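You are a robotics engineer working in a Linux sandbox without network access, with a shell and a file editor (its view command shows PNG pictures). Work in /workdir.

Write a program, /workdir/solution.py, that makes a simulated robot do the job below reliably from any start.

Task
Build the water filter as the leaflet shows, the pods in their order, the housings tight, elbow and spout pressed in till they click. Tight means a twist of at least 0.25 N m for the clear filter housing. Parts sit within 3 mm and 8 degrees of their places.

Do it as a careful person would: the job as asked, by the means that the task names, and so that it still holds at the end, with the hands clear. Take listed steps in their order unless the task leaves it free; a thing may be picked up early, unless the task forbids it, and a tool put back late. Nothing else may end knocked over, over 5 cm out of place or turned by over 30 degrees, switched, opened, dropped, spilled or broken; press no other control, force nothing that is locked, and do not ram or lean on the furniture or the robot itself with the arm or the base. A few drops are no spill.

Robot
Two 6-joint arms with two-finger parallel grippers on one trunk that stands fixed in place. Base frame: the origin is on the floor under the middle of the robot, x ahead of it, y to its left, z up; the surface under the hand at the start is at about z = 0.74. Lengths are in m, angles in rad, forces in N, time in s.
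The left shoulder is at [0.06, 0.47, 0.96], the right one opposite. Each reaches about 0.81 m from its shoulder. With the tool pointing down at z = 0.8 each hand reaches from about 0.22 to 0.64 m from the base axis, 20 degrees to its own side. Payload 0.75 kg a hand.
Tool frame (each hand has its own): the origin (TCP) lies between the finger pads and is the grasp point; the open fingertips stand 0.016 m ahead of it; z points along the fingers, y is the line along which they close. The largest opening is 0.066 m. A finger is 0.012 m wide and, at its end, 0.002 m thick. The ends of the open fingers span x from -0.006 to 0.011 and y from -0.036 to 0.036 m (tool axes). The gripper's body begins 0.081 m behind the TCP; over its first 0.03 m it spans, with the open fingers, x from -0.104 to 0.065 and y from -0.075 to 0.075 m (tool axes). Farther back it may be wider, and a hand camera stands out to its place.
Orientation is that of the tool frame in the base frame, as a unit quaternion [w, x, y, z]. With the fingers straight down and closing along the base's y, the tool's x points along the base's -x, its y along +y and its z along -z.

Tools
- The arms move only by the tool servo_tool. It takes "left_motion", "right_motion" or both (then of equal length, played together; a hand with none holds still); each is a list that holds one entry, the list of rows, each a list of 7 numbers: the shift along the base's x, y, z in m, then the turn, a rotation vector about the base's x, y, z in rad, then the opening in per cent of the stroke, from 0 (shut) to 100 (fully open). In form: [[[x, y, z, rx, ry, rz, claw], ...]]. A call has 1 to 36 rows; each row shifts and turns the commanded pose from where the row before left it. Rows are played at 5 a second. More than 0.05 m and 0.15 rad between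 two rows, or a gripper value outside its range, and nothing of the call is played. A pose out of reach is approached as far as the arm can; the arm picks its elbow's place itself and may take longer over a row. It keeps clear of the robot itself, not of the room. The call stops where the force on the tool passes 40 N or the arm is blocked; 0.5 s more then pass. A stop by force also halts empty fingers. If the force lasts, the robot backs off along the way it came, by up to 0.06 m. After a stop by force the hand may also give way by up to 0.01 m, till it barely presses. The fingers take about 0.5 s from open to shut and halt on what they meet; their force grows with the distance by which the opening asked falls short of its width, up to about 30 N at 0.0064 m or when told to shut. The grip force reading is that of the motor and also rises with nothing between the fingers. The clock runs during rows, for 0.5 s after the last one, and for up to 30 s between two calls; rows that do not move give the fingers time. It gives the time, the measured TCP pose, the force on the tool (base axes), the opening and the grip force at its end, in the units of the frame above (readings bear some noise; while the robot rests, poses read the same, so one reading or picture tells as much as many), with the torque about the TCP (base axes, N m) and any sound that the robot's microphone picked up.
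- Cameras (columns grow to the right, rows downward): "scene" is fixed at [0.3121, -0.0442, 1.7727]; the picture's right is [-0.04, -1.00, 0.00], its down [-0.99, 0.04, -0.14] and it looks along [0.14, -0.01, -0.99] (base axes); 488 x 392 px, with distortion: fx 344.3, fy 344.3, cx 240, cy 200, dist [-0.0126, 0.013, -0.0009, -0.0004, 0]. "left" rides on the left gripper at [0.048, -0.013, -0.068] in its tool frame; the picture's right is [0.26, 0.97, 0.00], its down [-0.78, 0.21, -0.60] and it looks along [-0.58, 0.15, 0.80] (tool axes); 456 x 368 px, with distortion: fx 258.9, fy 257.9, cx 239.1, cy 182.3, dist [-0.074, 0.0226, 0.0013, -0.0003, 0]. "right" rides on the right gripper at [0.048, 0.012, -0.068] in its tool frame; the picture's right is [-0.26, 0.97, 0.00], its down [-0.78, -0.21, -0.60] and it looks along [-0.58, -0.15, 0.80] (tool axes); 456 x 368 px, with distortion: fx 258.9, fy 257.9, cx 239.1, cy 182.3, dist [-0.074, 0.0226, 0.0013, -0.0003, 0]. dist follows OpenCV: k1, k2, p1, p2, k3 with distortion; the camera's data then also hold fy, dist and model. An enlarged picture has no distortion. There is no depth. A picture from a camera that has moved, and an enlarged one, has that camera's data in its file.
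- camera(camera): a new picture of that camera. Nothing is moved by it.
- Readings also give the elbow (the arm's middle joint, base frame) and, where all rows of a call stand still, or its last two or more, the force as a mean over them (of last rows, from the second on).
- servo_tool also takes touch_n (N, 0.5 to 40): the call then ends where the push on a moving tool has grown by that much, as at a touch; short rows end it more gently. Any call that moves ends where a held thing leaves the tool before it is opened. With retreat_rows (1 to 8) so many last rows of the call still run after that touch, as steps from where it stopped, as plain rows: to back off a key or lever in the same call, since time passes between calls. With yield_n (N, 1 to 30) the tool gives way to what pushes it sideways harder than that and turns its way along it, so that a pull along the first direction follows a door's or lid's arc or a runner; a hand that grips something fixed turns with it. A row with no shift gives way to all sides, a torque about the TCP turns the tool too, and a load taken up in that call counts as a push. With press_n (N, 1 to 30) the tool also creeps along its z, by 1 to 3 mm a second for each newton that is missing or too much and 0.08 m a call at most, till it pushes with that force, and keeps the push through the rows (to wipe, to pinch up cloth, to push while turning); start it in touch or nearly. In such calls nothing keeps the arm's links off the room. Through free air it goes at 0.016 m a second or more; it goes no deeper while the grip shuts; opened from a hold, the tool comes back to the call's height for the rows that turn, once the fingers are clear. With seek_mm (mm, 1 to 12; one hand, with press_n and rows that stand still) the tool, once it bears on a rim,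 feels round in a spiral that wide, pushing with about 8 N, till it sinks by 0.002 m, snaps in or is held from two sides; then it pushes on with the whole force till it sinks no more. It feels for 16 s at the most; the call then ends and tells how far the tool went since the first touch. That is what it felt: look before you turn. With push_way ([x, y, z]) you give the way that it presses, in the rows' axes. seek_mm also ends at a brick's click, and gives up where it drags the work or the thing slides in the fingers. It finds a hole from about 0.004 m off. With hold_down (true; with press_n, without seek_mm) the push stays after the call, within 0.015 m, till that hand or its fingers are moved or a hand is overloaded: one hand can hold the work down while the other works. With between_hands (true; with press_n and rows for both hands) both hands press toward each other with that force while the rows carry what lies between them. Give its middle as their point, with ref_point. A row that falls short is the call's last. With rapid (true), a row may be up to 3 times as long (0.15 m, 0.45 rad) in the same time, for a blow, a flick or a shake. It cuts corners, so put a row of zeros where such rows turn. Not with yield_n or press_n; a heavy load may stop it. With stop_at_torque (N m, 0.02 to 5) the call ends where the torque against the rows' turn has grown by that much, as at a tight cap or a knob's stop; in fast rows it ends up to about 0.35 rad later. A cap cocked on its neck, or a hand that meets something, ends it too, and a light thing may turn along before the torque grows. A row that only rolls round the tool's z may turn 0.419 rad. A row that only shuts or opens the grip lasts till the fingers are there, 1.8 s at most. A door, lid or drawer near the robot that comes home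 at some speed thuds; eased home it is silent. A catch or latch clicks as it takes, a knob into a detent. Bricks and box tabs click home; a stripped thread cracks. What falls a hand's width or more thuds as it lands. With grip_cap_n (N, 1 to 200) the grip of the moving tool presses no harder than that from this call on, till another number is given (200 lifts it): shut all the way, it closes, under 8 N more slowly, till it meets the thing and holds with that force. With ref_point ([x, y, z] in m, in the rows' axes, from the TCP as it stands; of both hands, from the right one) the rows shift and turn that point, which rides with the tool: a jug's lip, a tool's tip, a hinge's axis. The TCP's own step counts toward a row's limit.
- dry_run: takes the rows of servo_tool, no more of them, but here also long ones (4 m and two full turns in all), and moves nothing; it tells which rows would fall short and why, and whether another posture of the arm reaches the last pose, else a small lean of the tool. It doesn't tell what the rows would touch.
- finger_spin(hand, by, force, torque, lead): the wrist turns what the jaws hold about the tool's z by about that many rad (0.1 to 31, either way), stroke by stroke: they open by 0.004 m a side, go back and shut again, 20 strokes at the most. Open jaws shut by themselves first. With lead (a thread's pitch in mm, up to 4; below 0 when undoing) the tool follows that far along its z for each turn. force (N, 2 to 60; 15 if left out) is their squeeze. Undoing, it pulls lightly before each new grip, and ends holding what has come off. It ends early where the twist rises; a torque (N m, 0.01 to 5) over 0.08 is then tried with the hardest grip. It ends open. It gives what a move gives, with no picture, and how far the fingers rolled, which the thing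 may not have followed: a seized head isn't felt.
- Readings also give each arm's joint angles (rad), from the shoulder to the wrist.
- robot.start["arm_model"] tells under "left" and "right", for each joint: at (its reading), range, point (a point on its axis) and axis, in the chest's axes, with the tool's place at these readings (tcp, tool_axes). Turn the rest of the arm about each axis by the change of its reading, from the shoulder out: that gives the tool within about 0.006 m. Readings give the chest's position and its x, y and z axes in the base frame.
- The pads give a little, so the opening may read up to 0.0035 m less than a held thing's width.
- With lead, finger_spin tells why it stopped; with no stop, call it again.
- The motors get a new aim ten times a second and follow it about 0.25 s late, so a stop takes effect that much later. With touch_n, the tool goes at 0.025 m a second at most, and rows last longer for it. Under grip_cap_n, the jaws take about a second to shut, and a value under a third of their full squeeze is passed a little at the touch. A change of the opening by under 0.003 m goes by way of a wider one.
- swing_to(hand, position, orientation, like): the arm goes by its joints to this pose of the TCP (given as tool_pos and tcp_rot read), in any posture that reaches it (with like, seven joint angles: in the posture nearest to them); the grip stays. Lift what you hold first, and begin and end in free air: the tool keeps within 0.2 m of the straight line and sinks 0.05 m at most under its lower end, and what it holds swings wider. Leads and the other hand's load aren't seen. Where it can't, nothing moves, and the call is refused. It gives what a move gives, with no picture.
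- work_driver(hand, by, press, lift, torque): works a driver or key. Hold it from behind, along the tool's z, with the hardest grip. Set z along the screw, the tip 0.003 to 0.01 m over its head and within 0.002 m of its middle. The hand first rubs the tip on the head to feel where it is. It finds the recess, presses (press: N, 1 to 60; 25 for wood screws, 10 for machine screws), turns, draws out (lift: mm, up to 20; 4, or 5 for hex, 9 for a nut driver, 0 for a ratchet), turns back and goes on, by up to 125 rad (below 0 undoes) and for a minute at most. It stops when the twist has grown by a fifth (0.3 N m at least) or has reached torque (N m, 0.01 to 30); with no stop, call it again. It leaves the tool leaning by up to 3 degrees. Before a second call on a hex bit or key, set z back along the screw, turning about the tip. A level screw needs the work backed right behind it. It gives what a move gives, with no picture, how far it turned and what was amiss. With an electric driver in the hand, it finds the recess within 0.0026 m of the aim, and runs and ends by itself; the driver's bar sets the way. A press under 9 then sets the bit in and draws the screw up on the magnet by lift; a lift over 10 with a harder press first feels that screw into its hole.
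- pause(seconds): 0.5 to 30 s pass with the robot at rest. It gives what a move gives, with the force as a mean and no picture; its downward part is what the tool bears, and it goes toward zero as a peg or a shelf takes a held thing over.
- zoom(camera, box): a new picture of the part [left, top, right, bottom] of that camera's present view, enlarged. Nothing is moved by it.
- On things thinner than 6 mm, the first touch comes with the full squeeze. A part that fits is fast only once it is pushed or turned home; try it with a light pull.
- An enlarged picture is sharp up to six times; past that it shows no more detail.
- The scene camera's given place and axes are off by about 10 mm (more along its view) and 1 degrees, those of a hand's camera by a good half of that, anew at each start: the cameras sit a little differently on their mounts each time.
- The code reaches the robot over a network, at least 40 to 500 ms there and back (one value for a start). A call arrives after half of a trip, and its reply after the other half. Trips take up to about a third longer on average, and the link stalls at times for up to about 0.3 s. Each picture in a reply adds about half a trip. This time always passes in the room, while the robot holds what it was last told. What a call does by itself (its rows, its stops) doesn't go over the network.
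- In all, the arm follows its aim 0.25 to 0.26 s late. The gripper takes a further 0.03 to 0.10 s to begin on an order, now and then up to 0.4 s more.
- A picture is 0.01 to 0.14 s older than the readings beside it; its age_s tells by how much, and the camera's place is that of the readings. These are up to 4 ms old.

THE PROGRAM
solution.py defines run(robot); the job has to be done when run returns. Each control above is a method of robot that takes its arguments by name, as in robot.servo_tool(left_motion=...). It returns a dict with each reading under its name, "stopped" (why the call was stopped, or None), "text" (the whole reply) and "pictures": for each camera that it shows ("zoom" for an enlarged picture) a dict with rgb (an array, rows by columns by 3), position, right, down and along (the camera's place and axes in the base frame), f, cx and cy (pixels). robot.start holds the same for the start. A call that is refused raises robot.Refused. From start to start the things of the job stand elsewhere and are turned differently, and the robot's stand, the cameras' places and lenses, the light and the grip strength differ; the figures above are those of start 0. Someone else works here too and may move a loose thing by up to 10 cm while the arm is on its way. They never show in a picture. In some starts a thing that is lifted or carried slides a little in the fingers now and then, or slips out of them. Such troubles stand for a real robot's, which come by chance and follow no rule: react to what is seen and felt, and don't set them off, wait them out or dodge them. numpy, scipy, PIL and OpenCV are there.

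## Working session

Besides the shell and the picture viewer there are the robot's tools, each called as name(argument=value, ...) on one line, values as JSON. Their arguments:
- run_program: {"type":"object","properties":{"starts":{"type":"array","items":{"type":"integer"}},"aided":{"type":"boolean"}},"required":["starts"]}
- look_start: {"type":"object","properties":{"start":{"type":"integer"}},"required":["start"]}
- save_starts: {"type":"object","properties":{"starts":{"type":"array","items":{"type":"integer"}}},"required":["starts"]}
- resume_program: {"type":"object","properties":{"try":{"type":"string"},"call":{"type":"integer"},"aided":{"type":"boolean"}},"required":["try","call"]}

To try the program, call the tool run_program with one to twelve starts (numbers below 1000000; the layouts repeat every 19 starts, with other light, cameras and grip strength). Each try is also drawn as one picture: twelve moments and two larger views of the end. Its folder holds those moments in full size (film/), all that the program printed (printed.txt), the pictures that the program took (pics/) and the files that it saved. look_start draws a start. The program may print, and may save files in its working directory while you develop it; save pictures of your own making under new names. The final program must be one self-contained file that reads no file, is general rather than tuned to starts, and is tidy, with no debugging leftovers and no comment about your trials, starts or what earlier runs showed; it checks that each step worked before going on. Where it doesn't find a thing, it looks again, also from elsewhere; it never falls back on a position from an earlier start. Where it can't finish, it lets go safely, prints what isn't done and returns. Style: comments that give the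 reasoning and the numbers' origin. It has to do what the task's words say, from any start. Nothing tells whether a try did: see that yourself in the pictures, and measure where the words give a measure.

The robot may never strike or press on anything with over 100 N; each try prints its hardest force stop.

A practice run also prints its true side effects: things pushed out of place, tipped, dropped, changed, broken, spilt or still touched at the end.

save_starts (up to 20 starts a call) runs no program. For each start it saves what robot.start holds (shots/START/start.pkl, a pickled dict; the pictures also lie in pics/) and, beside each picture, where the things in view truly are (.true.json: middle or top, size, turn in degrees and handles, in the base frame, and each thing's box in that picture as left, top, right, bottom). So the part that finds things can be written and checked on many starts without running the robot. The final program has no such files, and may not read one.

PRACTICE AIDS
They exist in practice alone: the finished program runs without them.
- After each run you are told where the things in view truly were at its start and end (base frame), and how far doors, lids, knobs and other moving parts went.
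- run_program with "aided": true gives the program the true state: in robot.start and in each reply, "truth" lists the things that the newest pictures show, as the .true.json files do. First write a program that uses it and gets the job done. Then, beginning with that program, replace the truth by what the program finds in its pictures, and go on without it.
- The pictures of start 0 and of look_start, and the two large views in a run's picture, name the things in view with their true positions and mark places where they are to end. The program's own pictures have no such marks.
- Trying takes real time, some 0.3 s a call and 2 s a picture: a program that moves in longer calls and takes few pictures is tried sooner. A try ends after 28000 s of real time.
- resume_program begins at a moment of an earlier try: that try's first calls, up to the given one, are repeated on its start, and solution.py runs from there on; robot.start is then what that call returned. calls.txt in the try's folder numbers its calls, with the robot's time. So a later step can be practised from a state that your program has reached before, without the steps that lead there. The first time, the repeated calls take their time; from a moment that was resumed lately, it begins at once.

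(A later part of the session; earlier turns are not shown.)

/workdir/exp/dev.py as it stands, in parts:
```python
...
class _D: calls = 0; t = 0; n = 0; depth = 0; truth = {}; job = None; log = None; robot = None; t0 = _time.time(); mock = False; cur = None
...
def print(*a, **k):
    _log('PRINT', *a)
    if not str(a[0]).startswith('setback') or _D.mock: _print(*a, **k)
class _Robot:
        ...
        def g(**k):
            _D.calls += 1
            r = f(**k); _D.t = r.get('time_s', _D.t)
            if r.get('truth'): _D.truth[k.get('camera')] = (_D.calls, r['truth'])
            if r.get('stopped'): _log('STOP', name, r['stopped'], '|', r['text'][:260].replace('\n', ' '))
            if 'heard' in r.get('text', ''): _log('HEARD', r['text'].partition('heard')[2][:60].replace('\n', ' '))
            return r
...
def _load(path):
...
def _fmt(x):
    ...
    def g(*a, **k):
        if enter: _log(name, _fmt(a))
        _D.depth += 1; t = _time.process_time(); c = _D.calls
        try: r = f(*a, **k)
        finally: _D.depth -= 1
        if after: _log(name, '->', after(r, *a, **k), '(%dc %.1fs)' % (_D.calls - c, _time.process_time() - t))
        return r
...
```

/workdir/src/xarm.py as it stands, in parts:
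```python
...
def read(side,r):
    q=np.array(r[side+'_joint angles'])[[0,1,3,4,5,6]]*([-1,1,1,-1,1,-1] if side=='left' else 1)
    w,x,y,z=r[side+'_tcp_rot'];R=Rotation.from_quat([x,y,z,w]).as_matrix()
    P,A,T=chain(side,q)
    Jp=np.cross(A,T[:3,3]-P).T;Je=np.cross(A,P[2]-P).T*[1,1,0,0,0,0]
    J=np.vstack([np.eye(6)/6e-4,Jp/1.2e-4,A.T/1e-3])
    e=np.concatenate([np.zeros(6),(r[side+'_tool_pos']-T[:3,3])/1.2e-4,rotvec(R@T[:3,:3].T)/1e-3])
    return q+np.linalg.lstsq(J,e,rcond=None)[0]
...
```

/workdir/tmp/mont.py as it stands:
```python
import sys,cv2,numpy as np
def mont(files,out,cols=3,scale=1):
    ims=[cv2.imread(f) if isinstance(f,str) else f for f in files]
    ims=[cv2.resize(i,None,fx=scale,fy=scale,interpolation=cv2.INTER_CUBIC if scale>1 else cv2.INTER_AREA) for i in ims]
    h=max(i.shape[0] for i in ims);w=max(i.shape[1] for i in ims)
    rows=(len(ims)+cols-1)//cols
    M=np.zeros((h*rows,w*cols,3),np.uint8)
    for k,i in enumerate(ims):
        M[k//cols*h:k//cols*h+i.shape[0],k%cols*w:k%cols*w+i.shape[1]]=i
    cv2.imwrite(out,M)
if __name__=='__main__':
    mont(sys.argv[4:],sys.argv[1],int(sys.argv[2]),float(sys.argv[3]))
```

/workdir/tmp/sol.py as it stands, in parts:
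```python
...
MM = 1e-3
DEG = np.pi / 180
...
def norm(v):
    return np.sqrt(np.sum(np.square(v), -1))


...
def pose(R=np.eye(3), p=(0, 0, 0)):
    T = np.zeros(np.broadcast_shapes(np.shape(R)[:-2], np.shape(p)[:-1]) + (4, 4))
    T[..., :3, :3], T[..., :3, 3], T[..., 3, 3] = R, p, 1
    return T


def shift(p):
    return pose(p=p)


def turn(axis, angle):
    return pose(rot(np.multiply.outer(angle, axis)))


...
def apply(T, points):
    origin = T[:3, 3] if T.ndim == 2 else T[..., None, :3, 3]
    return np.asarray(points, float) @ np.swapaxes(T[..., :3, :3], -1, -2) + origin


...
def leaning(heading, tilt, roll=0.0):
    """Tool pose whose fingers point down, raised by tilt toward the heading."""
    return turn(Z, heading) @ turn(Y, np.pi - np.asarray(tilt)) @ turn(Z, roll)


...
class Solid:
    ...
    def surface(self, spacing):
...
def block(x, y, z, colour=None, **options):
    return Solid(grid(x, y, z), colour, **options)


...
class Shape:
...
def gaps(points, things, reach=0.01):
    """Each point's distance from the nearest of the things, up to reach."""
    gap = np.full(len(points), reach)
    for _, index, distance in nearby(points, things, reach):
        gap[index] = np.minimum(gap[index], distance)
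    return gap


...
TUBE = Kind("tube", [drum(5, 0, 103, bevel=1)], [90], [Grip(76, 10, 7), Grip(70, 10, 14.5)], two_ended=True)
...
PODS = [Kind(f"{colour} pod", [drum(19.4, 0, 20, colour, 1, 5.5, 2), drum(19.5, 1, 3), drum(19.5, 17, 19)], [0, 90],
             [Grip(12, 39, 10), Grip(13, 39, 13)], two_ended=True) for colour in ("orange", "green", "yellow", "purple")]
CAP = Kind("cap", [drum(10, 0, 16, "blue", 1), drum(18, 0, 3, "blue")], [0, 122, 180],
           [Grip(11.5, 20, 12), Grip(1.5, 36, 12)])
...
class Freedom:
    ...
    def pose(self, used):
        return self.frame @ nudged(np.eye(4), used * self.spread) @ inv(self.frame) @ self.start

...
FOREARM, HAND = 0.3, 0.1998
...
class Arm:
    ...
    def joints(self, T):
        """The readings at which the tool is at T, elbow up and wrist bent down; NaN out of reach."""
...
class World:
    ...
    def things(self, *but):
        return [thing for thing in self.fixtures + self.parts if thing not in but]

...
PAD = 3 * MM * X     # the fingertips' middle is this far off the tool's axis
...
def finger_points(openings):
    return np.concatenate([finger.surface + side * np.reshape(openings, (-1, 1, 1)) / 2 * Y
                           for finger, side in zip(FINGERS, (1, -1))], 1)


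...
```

run_program(starts=[2,3,8], aided=true)

```text
start 2: the program ran to its end; ended at 206 s after 126 calls; force stops 0; side effects: filter ring1 is still touched; picture: runs/024_start2/film.png
truly, at the start (base frame, m): red sealing ring middle [0.34, 0.17, 0.762], turned -90.0 degrees; steel core tube middle [0.48, -0.265, 0.809], turned -90.0 degrees; blue end cap middle [0.411, 0.146, 0.76], turned 134.0 degrees; red sealing ring middle [0.34, 0.08, 0.762], turned -90.0 degrees; steel core tube middle [0.533, -0.265, 0.809], turned -90.0 degrees; blue end cap middle [0.589, 0.182, 0.76], turned -12.0 degrees; red sealing ring middle [0.34, -0.01, 0.762], turned -90.0 degrees; steel core tube middle [0.586, -0.265, 0.809], turned -90.0 degrees; blue end cap middle [0.419, -0.117, 0.76], turned -139.0 degrees; white cartridge middle [0.683, -0.258, 0.759], turned 92.0 degrees; black cartridge middle [0.691, -0.173, 0.76], turned 90.0 degrees; orange mineral pod middle [0.278, -0.189, 0.757], turned 35.0 degrees; green mineral pod middle [0.278, -0.094, 0.757], turned 102.0 degrees; yellow mineral pod middle [0.361, -0.237, 0.762], turned 42.0 degrees; purple mineral pod middle [0.432, -0.261, 0.762], turned -9.0 degrees; clear filter housing middle [0.471, 0.247, 0.808], turned 1.0 degrees
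truly, at the end (base frame, m): red sealing ring middle [0.547, 0.06, 0.784], turned -142.0 degrees; steel core tube middle [0.48, -0.265, 0.809], turned -90.0 degrees; blue end cap middle [0.411, 0.146, 0.76], turned 134.0 degrees; red sealing ring middle [0.336, 0.076, 0.905], turned -90.0 degrees; steel core tube middle [0.533, -0.265, 0.809], turned -90.0 degrees; blue end cap middle [0.589, 0.182, 0.76], turned -12.0 degrees; red sealing ring middle [0.34, -0.01, 0.762], turned -90.0 degrees; steel core tube middle [0.586, -0.265, 0.809], turned -90.0 degrees; blue end cap middle [0.419, -0.117, 0.76], turned -139.0 degrees; white cartridge middle [0.683, -0.258, 0.759], turned 92.0 degrees; black cartridge middle [0.691, -0.173, 0.76], turned 90.0 degrees; orange mineral pod middle [0.278, -0.189, 0.757], turned 35.0 degrees; green mineral pod middle [0.278, -0.094, 0.757], turned 102.0 degrees; yellow mineral pod middle [0.361, -0.237, 0.762], turned 42.0 degrees; purple mineral pod middle [0.432, -0.261, 0.762], turned -9.0 degrees; clear filter housing middle [0.471, 0.247, 0.808], turned 1.0 degrees
not done: ring at station 2, ring at station 3, tube at station 1, tube at station 2, tube at station 3, white cartridge at station 1, black cartridge at station 2, orange pod at station 3, green pod at station 3, yellow pod at station 3, purple pod at station 3, cap at station 1, cap at station 2, cap at station 3, housing at station 2, housing at station 1, housing at station 3, elbow, spout
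CRASH <run_path>.Setback: the ring cannot be put there as it is held

start 3: the program ran to its end; ended at 189 s after 104 calls; force stops 0; side effects: filter ring0 is still touched; picture: runs/024_start3/film.png
truly, at the start (base frame, m): red sealing ring middle [0.34, 0.17, 0.762], turned -90.0 degrees; steel core tube middle [0.48, -0.265, 0.809], turned -90.0 degrees; blue end cap middle [0.332, 0.26, 0.76], turned 129.0 degrees; red sealing ring middle [0.34, 0.08, 0.762], turned -90.0 degrees; steel core tube middle [0.533, -0.265, 0.809], turned -90.0 degrees; blue end cap middle [0.585, 0.196, 0.76], turned -10.0 degrees; red sealing ring middle [0.34, -0.01, 0.762], turned -90.0 degrees; steel core tube middle [0.586, -0.265, 0.809], turned -90.0 degrees; blue end cap middle [0.268, -0.039, 0.748], turned 31.0 degrees; white cartridge middle [0.401, -0.272, 0.792], turned -18.0 degrees; black cartridge middle [0.661, -0.102, 0.78], turned 137.0 degrees; orange mineral pod middle [0.355, -0.078, 0.762], turned -158.0 degrees; green mineral pod middle [0.46, -0.161, 0.762], turned -116.0 degrees; yellow mineral pod middle [0.279, -0.305, 0.757], turned -107.0 degrees; purple mineral pod middle [0.456, -0.037, 0.762], turned -95.0 degrees; clear filter housing middle [0.533, 0.285, 0.808], turned -103.0 degrees
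truly, at the end (base frame, m): red sealing ring middle [0.338, 0.165, 0.927], turned -90.0 degrees; steel core tube middle [0.48, -0.265, 0.809], turned -90.0 degrees; blue end cap middle [0.332, 0.26, 0.76], turned 129.0 degrees; red sealing ring middle [0.34, 0.08, 0.762], turned -90.0 degrees; steel core tube middle [0.533, -0.265, 0.809], turned -90.0 degrees; blue end cap middle [0.585, 0.196, 0.76], turned -10.0 degrees; red sealing ring middle [0.34, -0.01, 0.762], turned -90.0 degrees; steel core tube middle [0.586, -0.265, 0.809], turned -90.0 degrees; blue end cap middle [0.268, -0.039, 0.748], turned 31.0 degrees; white cartridge middle [0.401, -0.272, 0.792], turned -18.0 degrees; black cartridge middle [0.378, -0.189, 0.792], turned 89.0 degrees; orange mineral pod middle [0.355, -0.078, 0.762], turned -158.0 degrees; green mineral pod middle [0.46, -0.161, 0.762], turned -116.0 degrees; yellow mineral pod middle [0.279, -0.305, 0.757], turned -107.0 degrees; purple mineral pod middle [0.456, -0.037, 0.762], turned -95.0 degrees; clear filter housing middle [0.533, 0.285, 0.808], turned -103.0 degrees
not done: ring at station 1, ring at station 2, ring at station 3, tube at station 1, tube at station 2, tube at station 3, white cartridge at station 1, black cartridge at station 2, orange pod at station 3, green pod at station 3, yellow pod at station 3, purple pod at station 3, cap at station 1, cap at station 2, cap at station 3, housing at station 2, housing at station 1, housing at station 3, elbow, spout
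CRASH <run_path>.Setback: the ring cannot be put there as it is held

start 8: the program ran to its end; ended at 230 s after 124 calls; force stops 0; side effects: filter ring0 is still touched; picture: runs/024_start8/film.png
truly, at the start (base frame, m): red sealing ring middle [0.34, 0.17, 0.762], turned -90.0 degrees; steel core tube middle [0.48, -0.265, 0.809], turned -90.0 degrees; blue end cap middle [0.429, 0.075, 0.76], turned -178.0 degrees; red sealing ring middle [0.34, 0.08, 0.762], turned -90.0 degrees; steel core tube middle [0.533, -0.265, 0.809], turned -90.0 degrees; blue end cap middle [0.588, 0.204, 0.76], turned 52.0 degrees; red sealing ring middle [0.34, -0.01, 0.762], turned -90.0 degrees; steel core tube middle [0.586, -0.265, 0.809], turned -90.0 degrees; blue end cap middle [0.679, -0.186, 0.748], turned -106.0 degrees; white cartridge middle [0.303, -0.315, 0.792], turned 121.0 degrees; black cartridge middle [0.646, -0.085, 0.78], turned 67.0 degrees; orange mineral pod middle [0.439, -0.132, 0.762], turned 93.0 degrees; green mineral pod middle [0.281, -0.084, 0.758], turned -98.0 degrees; yellow mineral pod middle [0.27, -0.204, 0.756], turned 74.0 degrees; purple mineral pod middle [0.415, -0.214, 0.762], turned 65.0 degrees; clear filter housing middle [0.701, 0.12, 0.796], turned -95.0 degrees
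truly, at the end (base frame, m): red sealing ring middle [0.352, 0.17, 0.931], turned -89.0 degrees; steel core tube middle [0.48, -0.265, 0.809], turned -90.0 degrees; blue end cap middle [0.429, 0.075, 0.76], turned -178.0 degrees; red sealing ring middle [0.34, 0.08, 0.762], turned -90.0 degrees; steel core tube middle [0.533, -0.265, 0.809], turned -90.0 degrees; blue end cap middle [0.588, 0.204, 0.76], turned 52.0 degrees; red sealing ring middle [0.34, -0.01, 0.762], turned -90.0 degrees; steel core tube middle [0.586, -0.265, 0.809], turned -90.0 degrees; blue end cap middle [0.379, -0.106, 0.76], turned -131.0 degrees; white cartridge middle [0.303, -0.315, 0.792], turned 121.0 degrees; black cartridge middle [0.459, 0.013, 0.792], turned 116.0 degrees; orange mineral pod middle [0.439, -0.132, 0.762], turned 93.0 degrees; green mineral pod middle [0.281, -0.084, 0.758], turned -98.0 degrees; yellow mineral pod middle [0.27, -0.204, 0.756], turned 74.0 degrees; purple mineral pod middle [0.415, -0.214, 0.762], turned 65.0 degrees; clear filter housing middle [0.701, 0.12, 0.796], turned -95.0 degrees
not done: ring at station 1, ring at station 2, ring at station 3, tube at station 1, tube at station 2, tube at station 3, white cartridge at station 1, black cartridge at station 2, orange pod at station 3, green pod at station 3, yellow pod at station 3, purple pod at station 3, cap at station 1, cap at station 2, cap at station 3, housing at station 2, housing at station 1, housing at station 3, elbow, spout
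CRASH <run_path>.Setback: the ring cannot be put there as it is held
```

```bash
cd /workdir; cut -c1-230 runs/024_start2/log.txt | grep -v search
```

```text
   7    5.6 calibrate L
  25   39.9  calibrate -> 0.39 [ 9.2 -8.7  2.2] [-11.4   4.6   5.6   9.6  36.7  65.4] (0c 3.8s)
  26   47.1 travel -> off [-0.9  0.7 -0.5] 0.6deg q [ 0.4 -0.4  2.3 -0.8  1.2  1.8] (1c 0.0s)
  26   47.1 calibrate R
  44   76.3  calibrate -> 0.37 [ -3.6 -13.2  -1.8] [-2.4  1.8 -6.  10.8  8.5 -2.5] (0c 4.3s)
  45   83.9 travel -> off [-1.4  1.   1.4] 0.4deg q [-0.4 -0.4  2.3  0.8  1.2 -1.8] (1c 0.0s)
  57   83.9 survey -> missing [] weak [] (12c 18.0s)
  58  107.7 CHECKPOINT fetch_early white cartridge at station 1 real 151s cpu 32s mem 357MB
  62  107.7 survey -> missing [] weak [] (4c 1.0s)
  62  107.7 plan -> NO_MOVE False (0c 1.8s)
  62  107.7 plan -> NO_MOVE False (0c 1.9s)
  66  107.7 survey -> missing [] weak [] (4c 1.0s)
  66  107.7 plan -> right c10.6 [black cartridge@[ 687. -187.  759.] t90 c7.6 hd32 tl27 q[ 0.4  1.1  0.7  0.1  0.8 -2.7]] [black cartridge@[544. -42. 836.] t0 c3.0 hd-10 tl68 q[ 1.   1.   1.  -1.3  1.1  1.9]] True (0c 0.2s)
  70  107.7 survey -> missing [] weak [] (4c 0.9s)
  70  107.7 plan -> left c4.7 [cap@[587. 171. 760.] t0 c3.5 hd-57 tl30 q[-0.4  0.8  1.4 -0.5  0.5  0.9]] [cap@[545.  48. 884.] t0 c1.2 hd-40 tl30 q[-0.7  0.7  1.1  0.   0.7 -0.1]] True (0c 0.2s)
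  70  107.7 fill  ring at station 1
  74  107.7  survey -> missing [] weak [] (4c 1.0s)
  74  107.7  plan -> left c4.7 [ring@[336. 160. 762.] t0 c2.3 hd10 tl23 q[-1.   0.5  2.   0.7  0.6 -1.8]] [ring@[545.  48. 789.] t0 c2.4 hd-40 tl23 q[-0.7  0.9  1.  -0.   0.8 -0.1]] True (0c 0.3s)
  74  107.7  pick L ring@[336. 160. 762.] t0  
  74  107.7   reach_for L ring@[336. 160. 762.] t0  
  75  128.4    travel -> off [-1.5  2.1 -2.9] 0.6deg q [-1.1  0.4  2.   0.6  0.6 -1.8] (1c 0.0s)
  77  132.7    settle -> off [-0.1  0.1 -0.1] 0.2deg trim [  4. -10.   4.   1.  -3.   2.] (2c 0.0s)
  78  132.7    study share [0.8] | ring d[-0.3 -1.3  2.4] r1.4 tilt 1.4 TRUE err [-1.4 -1.   2.4] tilt 0
  79  135.4    settle -> off [0.8 0.3 0.1] 0.2deg trim [ 1. -9.  2. -0.  2.  1.] (1c 0.0s)
  80  135.4    study share [0.79] | ring d[-0.2 -1.1  2.4] r1.5 tilt 1.5 TRUE err [-1.2 -0.7  2.4] tilt 0
  81  137.4    advance -> off [-0.5 -0.5  1.1] 0.3deg F [-2.4  3.2  2.6] (1c 0.0s)
  82  139.3   grip -> w 54.0 (1c 0.0s)
  84  141.0   study share [0.84] | ring d[ 0.5 -1.4  0.8] r2.4 tilt 2.6 TRUE err [-0.5 -1.2  2.2] tilt 3
  85  145.9  travel -> off [-0.7  2.6  0.7] 0.3deg q [-0.7  0.9  1.   0.   0.8 -0.1] (1c 0.0s)
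  85  145.9  insert L ring at station 1 -0.000
  87  145.9   study share [0.89 0.73] | ring d[-0.2  0.2  0.1] r0.2 tilt 0.2 | plate [-1.2 -0.3  0.8  2.9  3.9  2.9] | vs mouth [ 0.4  3.1 16.2] foot [ 0.4  3.1 30.2] yaw -0.0 TRUE err [ 0.4  0.1 -0.1] tilt 0
  91  155.0   settle -> off [ 1.1 -1.3  1.2] 0.4deg trim [ -1.  -8.   2.   4.  -2. -10.] (4c 0.0s)
  93  155.0   study share [0.9  0.71] | ring d[ 0.1 -0.  -0.1] r0.1 tilt 0.2 | plate [ 0.2 -0.   0.3  0.4  1.3  0.9] | vs mouth [ 1.  -1.3  7.9] foot [ 1.1 -1.4 21.9] yaw -0.0 TRUE err [ 0.  -0.4 -0.4] tilt 0
  96  162.2   settle -> off [ 0.3 -0.5  0.4] 0.2deg trim [-1. -6.  1. -1. -6. -2.] (3c 0.0s)
  98  162.2   study share [0.89 0.73] | ring d[-0.  0.  0.] r0.1 tilt 0.5 | plate [-0.1  0.1 -0.3  0.2  0.5 -0.3] | vs mouth [ 0.3 -0.5  7.6] foot [ 0.4 -0.5 21.6] yaw -0.0 TRUE err [ 0.3 -0.5 -0.7] tilt 0
  99  164.9   advance -> off [-1.  -0.  -0.5] 0.2deg F [0.2 0.1 2.2] (1c 0.0s)
 101  164.9    study share [0.6  0.69] | ring d[ 0.1 -0.   0.1] r0.3 tilt 0.3 | plate [ 0.2  0.1 -0.1  0.3 -1.5  0.7] | vs mouth [-1.1 -0.1 -8.8] foot [-1.  -0.1  5.2] yaw -0.0 TRUE err [ 0.  -0.2 -0.1] tilt 0
 101  164.9   entered -> True (2c 0.3s)
 101  164.9   release L base plate@[543. -42. 775.] t0
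 102  167.4    grip -> w 66.0 (1c 0.0s)
 105  169.0    study share [0.74 0.73] | ring d[ 0.4 -0.  -4.8] r0.7 tilt 0.6 | plate [ 0.3  0.1  0.4 -0.1 -0.6  0.1] | vs mouth [ -0.9  -0.2 -13.9] foot [-0.9 -0.2  0.1] yaw -0.0 TRUE err [ 0.2 -0.3 -0.2] tilt 0
 106  174.4 travel -> off [-1.9 -1.4  0.9] 0.9deg q [ 0.4 -0.4  2.3 -0.8  1.2  1.8] (1c 0.0s)
 106  174.4 fill  ring at station 2
 110  174.4  survey -> missing [] weak [] (4c 1.1s)
 110  174.4  plan -> right c4.6 [ring@[336.  69. 762.] t0 c2.1 hd30 tl30 q[ 1.2  0.9  1.2 -0.5  0.7  1. ]] [ring@[544. -42. 789.] t0 c2.5 hd40 tl30 q[ 0.7  0.9  1.  -0.1  0.7  0.1]] True (0c 0.4s)
 110  174.4  pick R ring@[336.  69. 762.] t0  
 110  174.4   reach_for R ring@[336.  69. 762.] t0  
 111  182.8    travel -> off [-0.9 -1.2 -1.6] 0.5deg q [ 1.2  0.8  1.3 -0.5  0.7  1. ] (1c 0.0s)
 114  189.0    settle -> off [ 0.9 -1.6 -0.9] 0.2deg trim [ 1. -1. -5. -5. -0.  7.] (3c 0.0s)
 115  189.0    study share [0.79] | ring d[-1.5 -1.8 -1.2] r0.8 tilt 0.8 TRUE err [-2.5 -2.1 -1.2] tilt 0
 116  191.7    settle -> off [-0.3  1.1  0.5] 0.4deg trim [ 0. -1. -4. -4.  3.  1.] (1c 0.0s)
 117  191.7    study share [0.77] | ring d[-1.6 -1.5 -0.9] r1.0 tilt 1.0 TRUE err [-2.6 -1.8 -0.9] tilt 0
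 118  193.8    advance -> off [ 0.   0.9 -0.3] 0.2deg F [-3.4 -7.7  3.4] (1c 0.0s)
 119  195.7   grip -> w 54.2 (1c 0.0s)
 121  197.3   study share [0.76] | ring d[1.1 2.  0. ] r3.5 tilt 3.0 TRUE err [-1.2 -1.3 -2.6] tilt 4
 121  197.3 PRINT setback: the ring cannot be put there as it is held
 122  199.1 PRINT setback: the ring cannot be put there as it is held
 123  201.1 PRINT setback: the ring cannot be put there as it is held
 123  201.1 PRINT not done: ring at station 2, ring at station 3, tube at station 1, tube at station 2, tube at station 3, white cartridge at station 1, black cartridge at station 2, orange pod at station 3, green pod at station 3
 124  202.7 PRINT setback: the ring cannot be put there as it is held
 125  204.4 PRINT setback: the ring cannot be put there as it is held
 126  206.2 PRINT setback: the ring cannot be put there as it is held
 126  206.2 Traceback (most recent call last):
  File "solution.py", line 1993, in run
    try: _run(_D.robot)
         ~~~~^^^^^^^^^^
  File "solution.py", line 1827, in run
    job.persist(job.free_hands)
    ~~~~~~~~~~~^^^^^^^^^^^^^^^^
  File "solution.py", line 1980, in _ps
    return _persist(s, step, *a, **k)
  File "solution.py", line 1630, in persist
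    self.free_hands()
    ~~~~~~~~~~~~~~~^^
  File "solution.py", line 1647, in free_hands
    hand.set_down(hand.carry(self.ways_down(hand, self.rests(hand.part))))
                  ~~~~~~~~~~^^^^^^^^^^^^^^^^^^^^^^^^^^^^^^^^^^^^^^^^^^^^^
  File "solution.py", line 1465, in carry
    raise Setback(f"the {self.part.shape.name} cannot be put there as it is held")
<run_path>.Setback: the ring cannot be put there as it is held

 126  206.2 END 1 seats; real 297s cpu 45s
```

```bash
cd /workdir; cat > tmp/tq.py <<'E'
exec(open('/workdir/tmp/dl.py').read())
from scipy.optimize import differential_evolution as de
def palm(sign):
    R=np.array([[.2567*sign,-.7751,-.5774],[.9665,.206*sign,.1532*sign],[0,-.5974,.802]])
    return Shape('palm',[block((-20,20),(-75,75),(-100,-73)),block((-8,8),(-8,8),(-8,8),at=pose(R,np.array([54,-14*sign,-81])*MM)),block((-42,30),(-35,35),(-200,-85)),block((-118,-40),(-30,30),(-140,-92))],8*MM)
P={1:palm(1),-1:palm(-1)}
print(P[1].solids[1].surface(1)*1e3)
for st in range(19):
    if not os.path.exists(f'tmp/mock/ck{st}.pkl'):continue
    J=_D.job=_load(f'tmp/mock/ck{st}.pkl');W=J.world
    for p in W.parts:
        ds=[norm((p.middle-a.shoulder-a.base_error)[:2]) for a in W.arms]
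        if p.holder or min(ds)<.675:continue
        arm=W.arms[int(np.argmin(ds))];obs=[t for t in W.things(p) if not(t.shape is TUBE)]
        k=p.shape;g=k.grips[0];hr=(9,13.5) if k is CAP else (8,17) if k in PODS else (6,k.length*1e3-6)
        fp=finger_points(min(.066,g.width*MM+.012))[0]
        o=''
        for cant in (0.001,20):
            def T(x):
                b,pi,c,h,a=x
                return p.T@shift(np.multiply.outer(h*MM,Z))@leaning(b,pi)@turn(Z,c*DEG)@shift(-PAD-np.multiply.outer(a*MM,Z))
            def f(x):
                t=T(x);q=arm.joints(t);w=norm(t[:,:3,3]-HAND*t[:,:3,2]-arm.shoulder-arm.base_error)
                pen=np.where(np.isnan(q[:,0]),1+w*10,np.clip(q[:,1]-1.21,0,9)*3+np.clip(.2-q[:,4],0,9)+np.clip(t[:,2,2]+.3,0,9))
                r=pen*100+100*(pen>0)
                ok=np.flatnonzero(pen==0)
                if len(ok):
                    a=gaps(apply(t[ok],P[arm.sign].surface).reshape(-1,3),obs+[p],.03).reshape(len(ok),-1).min(1)
                    b=gaps(apply(t[ok],fp).reshape(-1,3),obs,.03).reshape(len(ok),-1).min(1)
                    r[ok]=-1e3*np.minimum(a,3*b)
                return r
            best=min((de(f,[(-3.2,3.2),(-3.1,3.1),(-cant,cant),hr,(8,13.5)],vectorized=True,updating='deferred',popsize=14,maxiter=60,polish=False,seed=s) for s in range(3)),key=lambda r:r.fun)
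            t=T(best.x);o+=' | gap %.1f hd%.0f tl%.0f cant %.0f h %.0f q%s'%(-best.fun,np.arctan2(t[1,2],t[0,2])/DEG,np.arccos(-t[2,2])/DEG,best.x[2],best.x[3],arm.joints(t)[[2,4]])
        print(st,_fmt(p),'d%.0f'%(min(ds)*1e3),o,flush=True)
E
timeout 570 python tmp/tq.py
```

```text
[[ 62.8 -24.6 -82.6]
 [ 53.5 -22.2 -69.8]
 [ 50.4 -21.3 -92.2]
 [ 41.1 -18.9 -79.4]
 [ 66.9  -9.1 -82.6]
 [ 57.6  -6.7 -69.8]
 [ 54.5  -5.8 -92.2]
 [ 45.2  -3.4 -79.4]]
0 cap@[674. -98. 748.] t0 d716  | gap 4.1 hd41 tl38 cant 0 h 13 q[0.7 0.7] | gap 5.4 hd34 tl37 cant -15 h 13 q[0.6 0.7]
0 housing@[722.  72. 795.] t55 d755  | gap 28.3 hd-26 tl48 cant -0 h 48 q[0.6 0.5] | gap 30.0 hd-25 tl48 cant -17 h 43 q[0.6 0.5]
0 housing@[723. 197. 795.] t58 d700  | gap 30.0 hd-53 tl45 cant 0 h 22 q[1.  0.6] | gap 30.0 hd-46 tl63 cant 16 h 53 q[1.2 0.5]
1 cap@[636. 128. 748.] t0 d681  | gap 23.5 hd-19 tl25 cant 0 h 13 q[0.6 0.9] | gap 24.2 hd-18 tl25 cant -7 h 13 q[0.6 0.9]
1 black cartridge@[641. -88. 780.] t0 d708  | gap 30.0 hd29 tl34 cant -0 h 65 q[0.6 0.8] | gap 30.0 hd50 tl44 cant 8 h 65 q[0.8 0.6]
2 black cartridge@[ 688. -186.  759.] t90 d697  | gap 30.0 hd17 tl23 cant -0 h 17 q[0.6 1. ] | gap 30.0 hd27 tl21 cant 7 h 8 q[0.6 1. ]
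3 black cartridge@[658. -99. 780.] t0 d711  | gap 30.0 hd62 tl42 cant 0 h 51 q[0.6 0.9] | gap 30.0 hd39 tl34 cant 13 h 48 q[0.5 0.9]
4 purple pod@[ 713. -316.  750.] t0 d679  | gap 18.1 hd-22 tl32 cant 0 h 17 q[0.6 0.9] | gap 25.2 hd-16 tl29 cant 18 h 17 q[0.6 1. ]
4 housing@[731. 140. 801.] t39 d749  | gap 30.0 hd-24 tl61 cant -0 h 99 q[0.6 0.3] | gap 30.0 hd-37 tl60 cant -2 h 77 q[0.7 0.3]
5 housing@[769. 253. 768.] t91 d709  | gap 30.0 hd8 tl27 cant 0 h 23 q[0.6 1. ] | gap 30.0 hd10 tl41 cant 11 h 44 q[0.8 0.6]
6 white cartridge@[655. -62. 780.] t0 d733  | gap 30.0 hd38 tl44 cant 0 h 74 q[0.7 0.6] | gap 30.0 hd60 tl51 cant -3 h 66 q[0.6 0.7]
6 cap@[ 660. -130.  748.] t0 d702  | gap 14.7 hd61 tl44 cant -0 h 13 q[0.7 0.8] | gap 18.1 hd56 tl39 cant -12 h 13 q[0.7 0.8]
6 cap@[626.  76. 753.] t22 d714  | gap 13.9 hd-40 tl37 cant -0 h 13 q[0.6 0.7] | gap 18.2 hd-51 tl39 cant -20 h 13 q[0.7 0.7]
6 housing@[711. 210. 768.] t91 d725  | gap 30.0 hd-7 tl38 cant -0 h 9 q[1.  0.6] | gap 30.0 hd-17 tl42 cant 0 h 44 q[0.8 0.5]
8 cap@[ 677. -189.  748.] t0 d677  | gap 27.1 hd25 tl23 cant 0 h 13 q[0.6 0.9] | gap 27.3 hd23 tl22 cant 0 h 13 q[0.6 1. ]
8 black cartridge@[646. -88. 779.] t0 d699  | gap 30.0 hd18 tl36 cant 0 h 58 q[0.7 0.7] | gap 30.0 hd56 tl37 cant 4 h 52 q[0.7 0.7]
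8 housing@[703. 118. 796.] t54 d738  | gap 30.0 hd-41 tl39 cant 0 h 23 q[0.7 0.7] | gap 30.0 hd-47 tl68 cant -9 h 80 q[0.8 0.4]
9 black cartridge@[688.  35. 780.] t0 d751  | gap 30.0 hd-46 tl50 cant 0 h 70 q[0.6 0.6] | gap 30.0 hd-43 tl49 cant 5 h 70 q[0.6 0.6]
9 cap@[644. 107. 757.] t36 d675  | gap 16.4 hd-54 tl25 cant -0 h 13 q[0.5 1. ] | gap 19.5 hd-39 tl23 cant 13 h 13 q[0.5 1. ]
9 housing@[729. 230. 768.] t91 d698  | gap 30.0 hd2 tl37 cant -0 h 55 q[0.8 0.7] | gap 30.0 hd-27 tl34 cant 16 h 47 q[0.8 0.7]
10 white cartridge@[666.  27. 780.] t0 d721  | gap 30.0 hd-45 tl45 cant -0 h 68 q[0.8 0.4] | gap 30.0 hd-58 tl52 cant 11 h 69 q[0.9 0.4]
11 cap@[ 640. -112.  748.] t0 d701  | gap 13.2 hd44 tl32 cant -0 h 13 q[0.6 0.8] | gap 14.7 hd36 tl31 cant -15 h 13 q[0.6 0.8]
12 housing@[706. 170. 768.] t91 d706  | gap 30.0 hd-1 tl44 cant -0 h 40 q[1.  0.5] | gap 30.0 hd16 tl40 cant 7 h 29 q[0.7 0.9]
13 black cartridge@[663. -79. 780.] t0 d740  | gap 30.0 hd56 tl51 cant -0 h 68 q[0.6 0.6] | gap 30.0 hd50 tl54 cant -4 h 72 q[0.8 0.4]
13 housing@[685.  32. 795.] t55 d765  | gap 20.4 hd-39 tl56 cant -0 h 47 q[0.7 0.3] | gap 25.6 hd-39 tl59 cant -18 h 51 q[0.7 0.2]
14 housing@[730. 203. 797.] t0 d700  | gap 30.0 hd-39 tl35 cant -0 h 92 q[0.8 0.8] | gap 30.0 hd-41 tl36 cant 14 h 104 q[0.7 0.8]
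15 cap@[669. 123. 748.] t0 d708  | gap 24.7 hd-44 tl36 cant -0 h 13 q[0.6 0.7] | gap 24.7 hd-44 tl36 cant 0 h 13 q[0.6 0.7]
15 white cartridge@[ 682. -157.  780.] t0 d698  | gap 30.0 hd31 tl33 cant 0 h 58 q[0.7 0.8] | gap 30.0 hd43 tl32 cant 11 h 73 q[0.6 0.9]
16 orange pod@[ 634. -119.  748.] t1 d679  | gap 21.5 hd15 tl23 cant 0 h 17 q[0.6 1. ] | gap 24.7 hd34 tl22 cant 16 h 17 q[0.6 1. ]
17 cap@[652. 133. 748.] t0 d679  | gap 4.6 hd-74 tl52 cant -0 h 13 q[0.8 0.9] | gap 5.8 hd-74 tl52 cant 4 h 13 q[0.8 0.9]
17 black cartridge@[ 675. -117.  759.] t90 d709  | gap 25.1 hd32 tl24 cant -0 h 10 q[0.5 1. ] | gap 28.7 hd38 tl23 cant -11 h 6 q[0.5 1. ]
18 housing@[662.  55. 797.] t0 d737  | gap 30.0 hd-60 tl55 cant 0 h 106 q[0.8 0.6] | gap 30.0 hd-14 tl53 cant 1 h 73 q[0.7 0.6]
18 housing@[ 700. -131.  799.] t46 d727  | gap 30.0 hd17 tl50 cant -0 h 71 q[0.8 0.5] | gap 30.0 hd30 tl50 cant 12 h 73 q[0.8 0.4]
```

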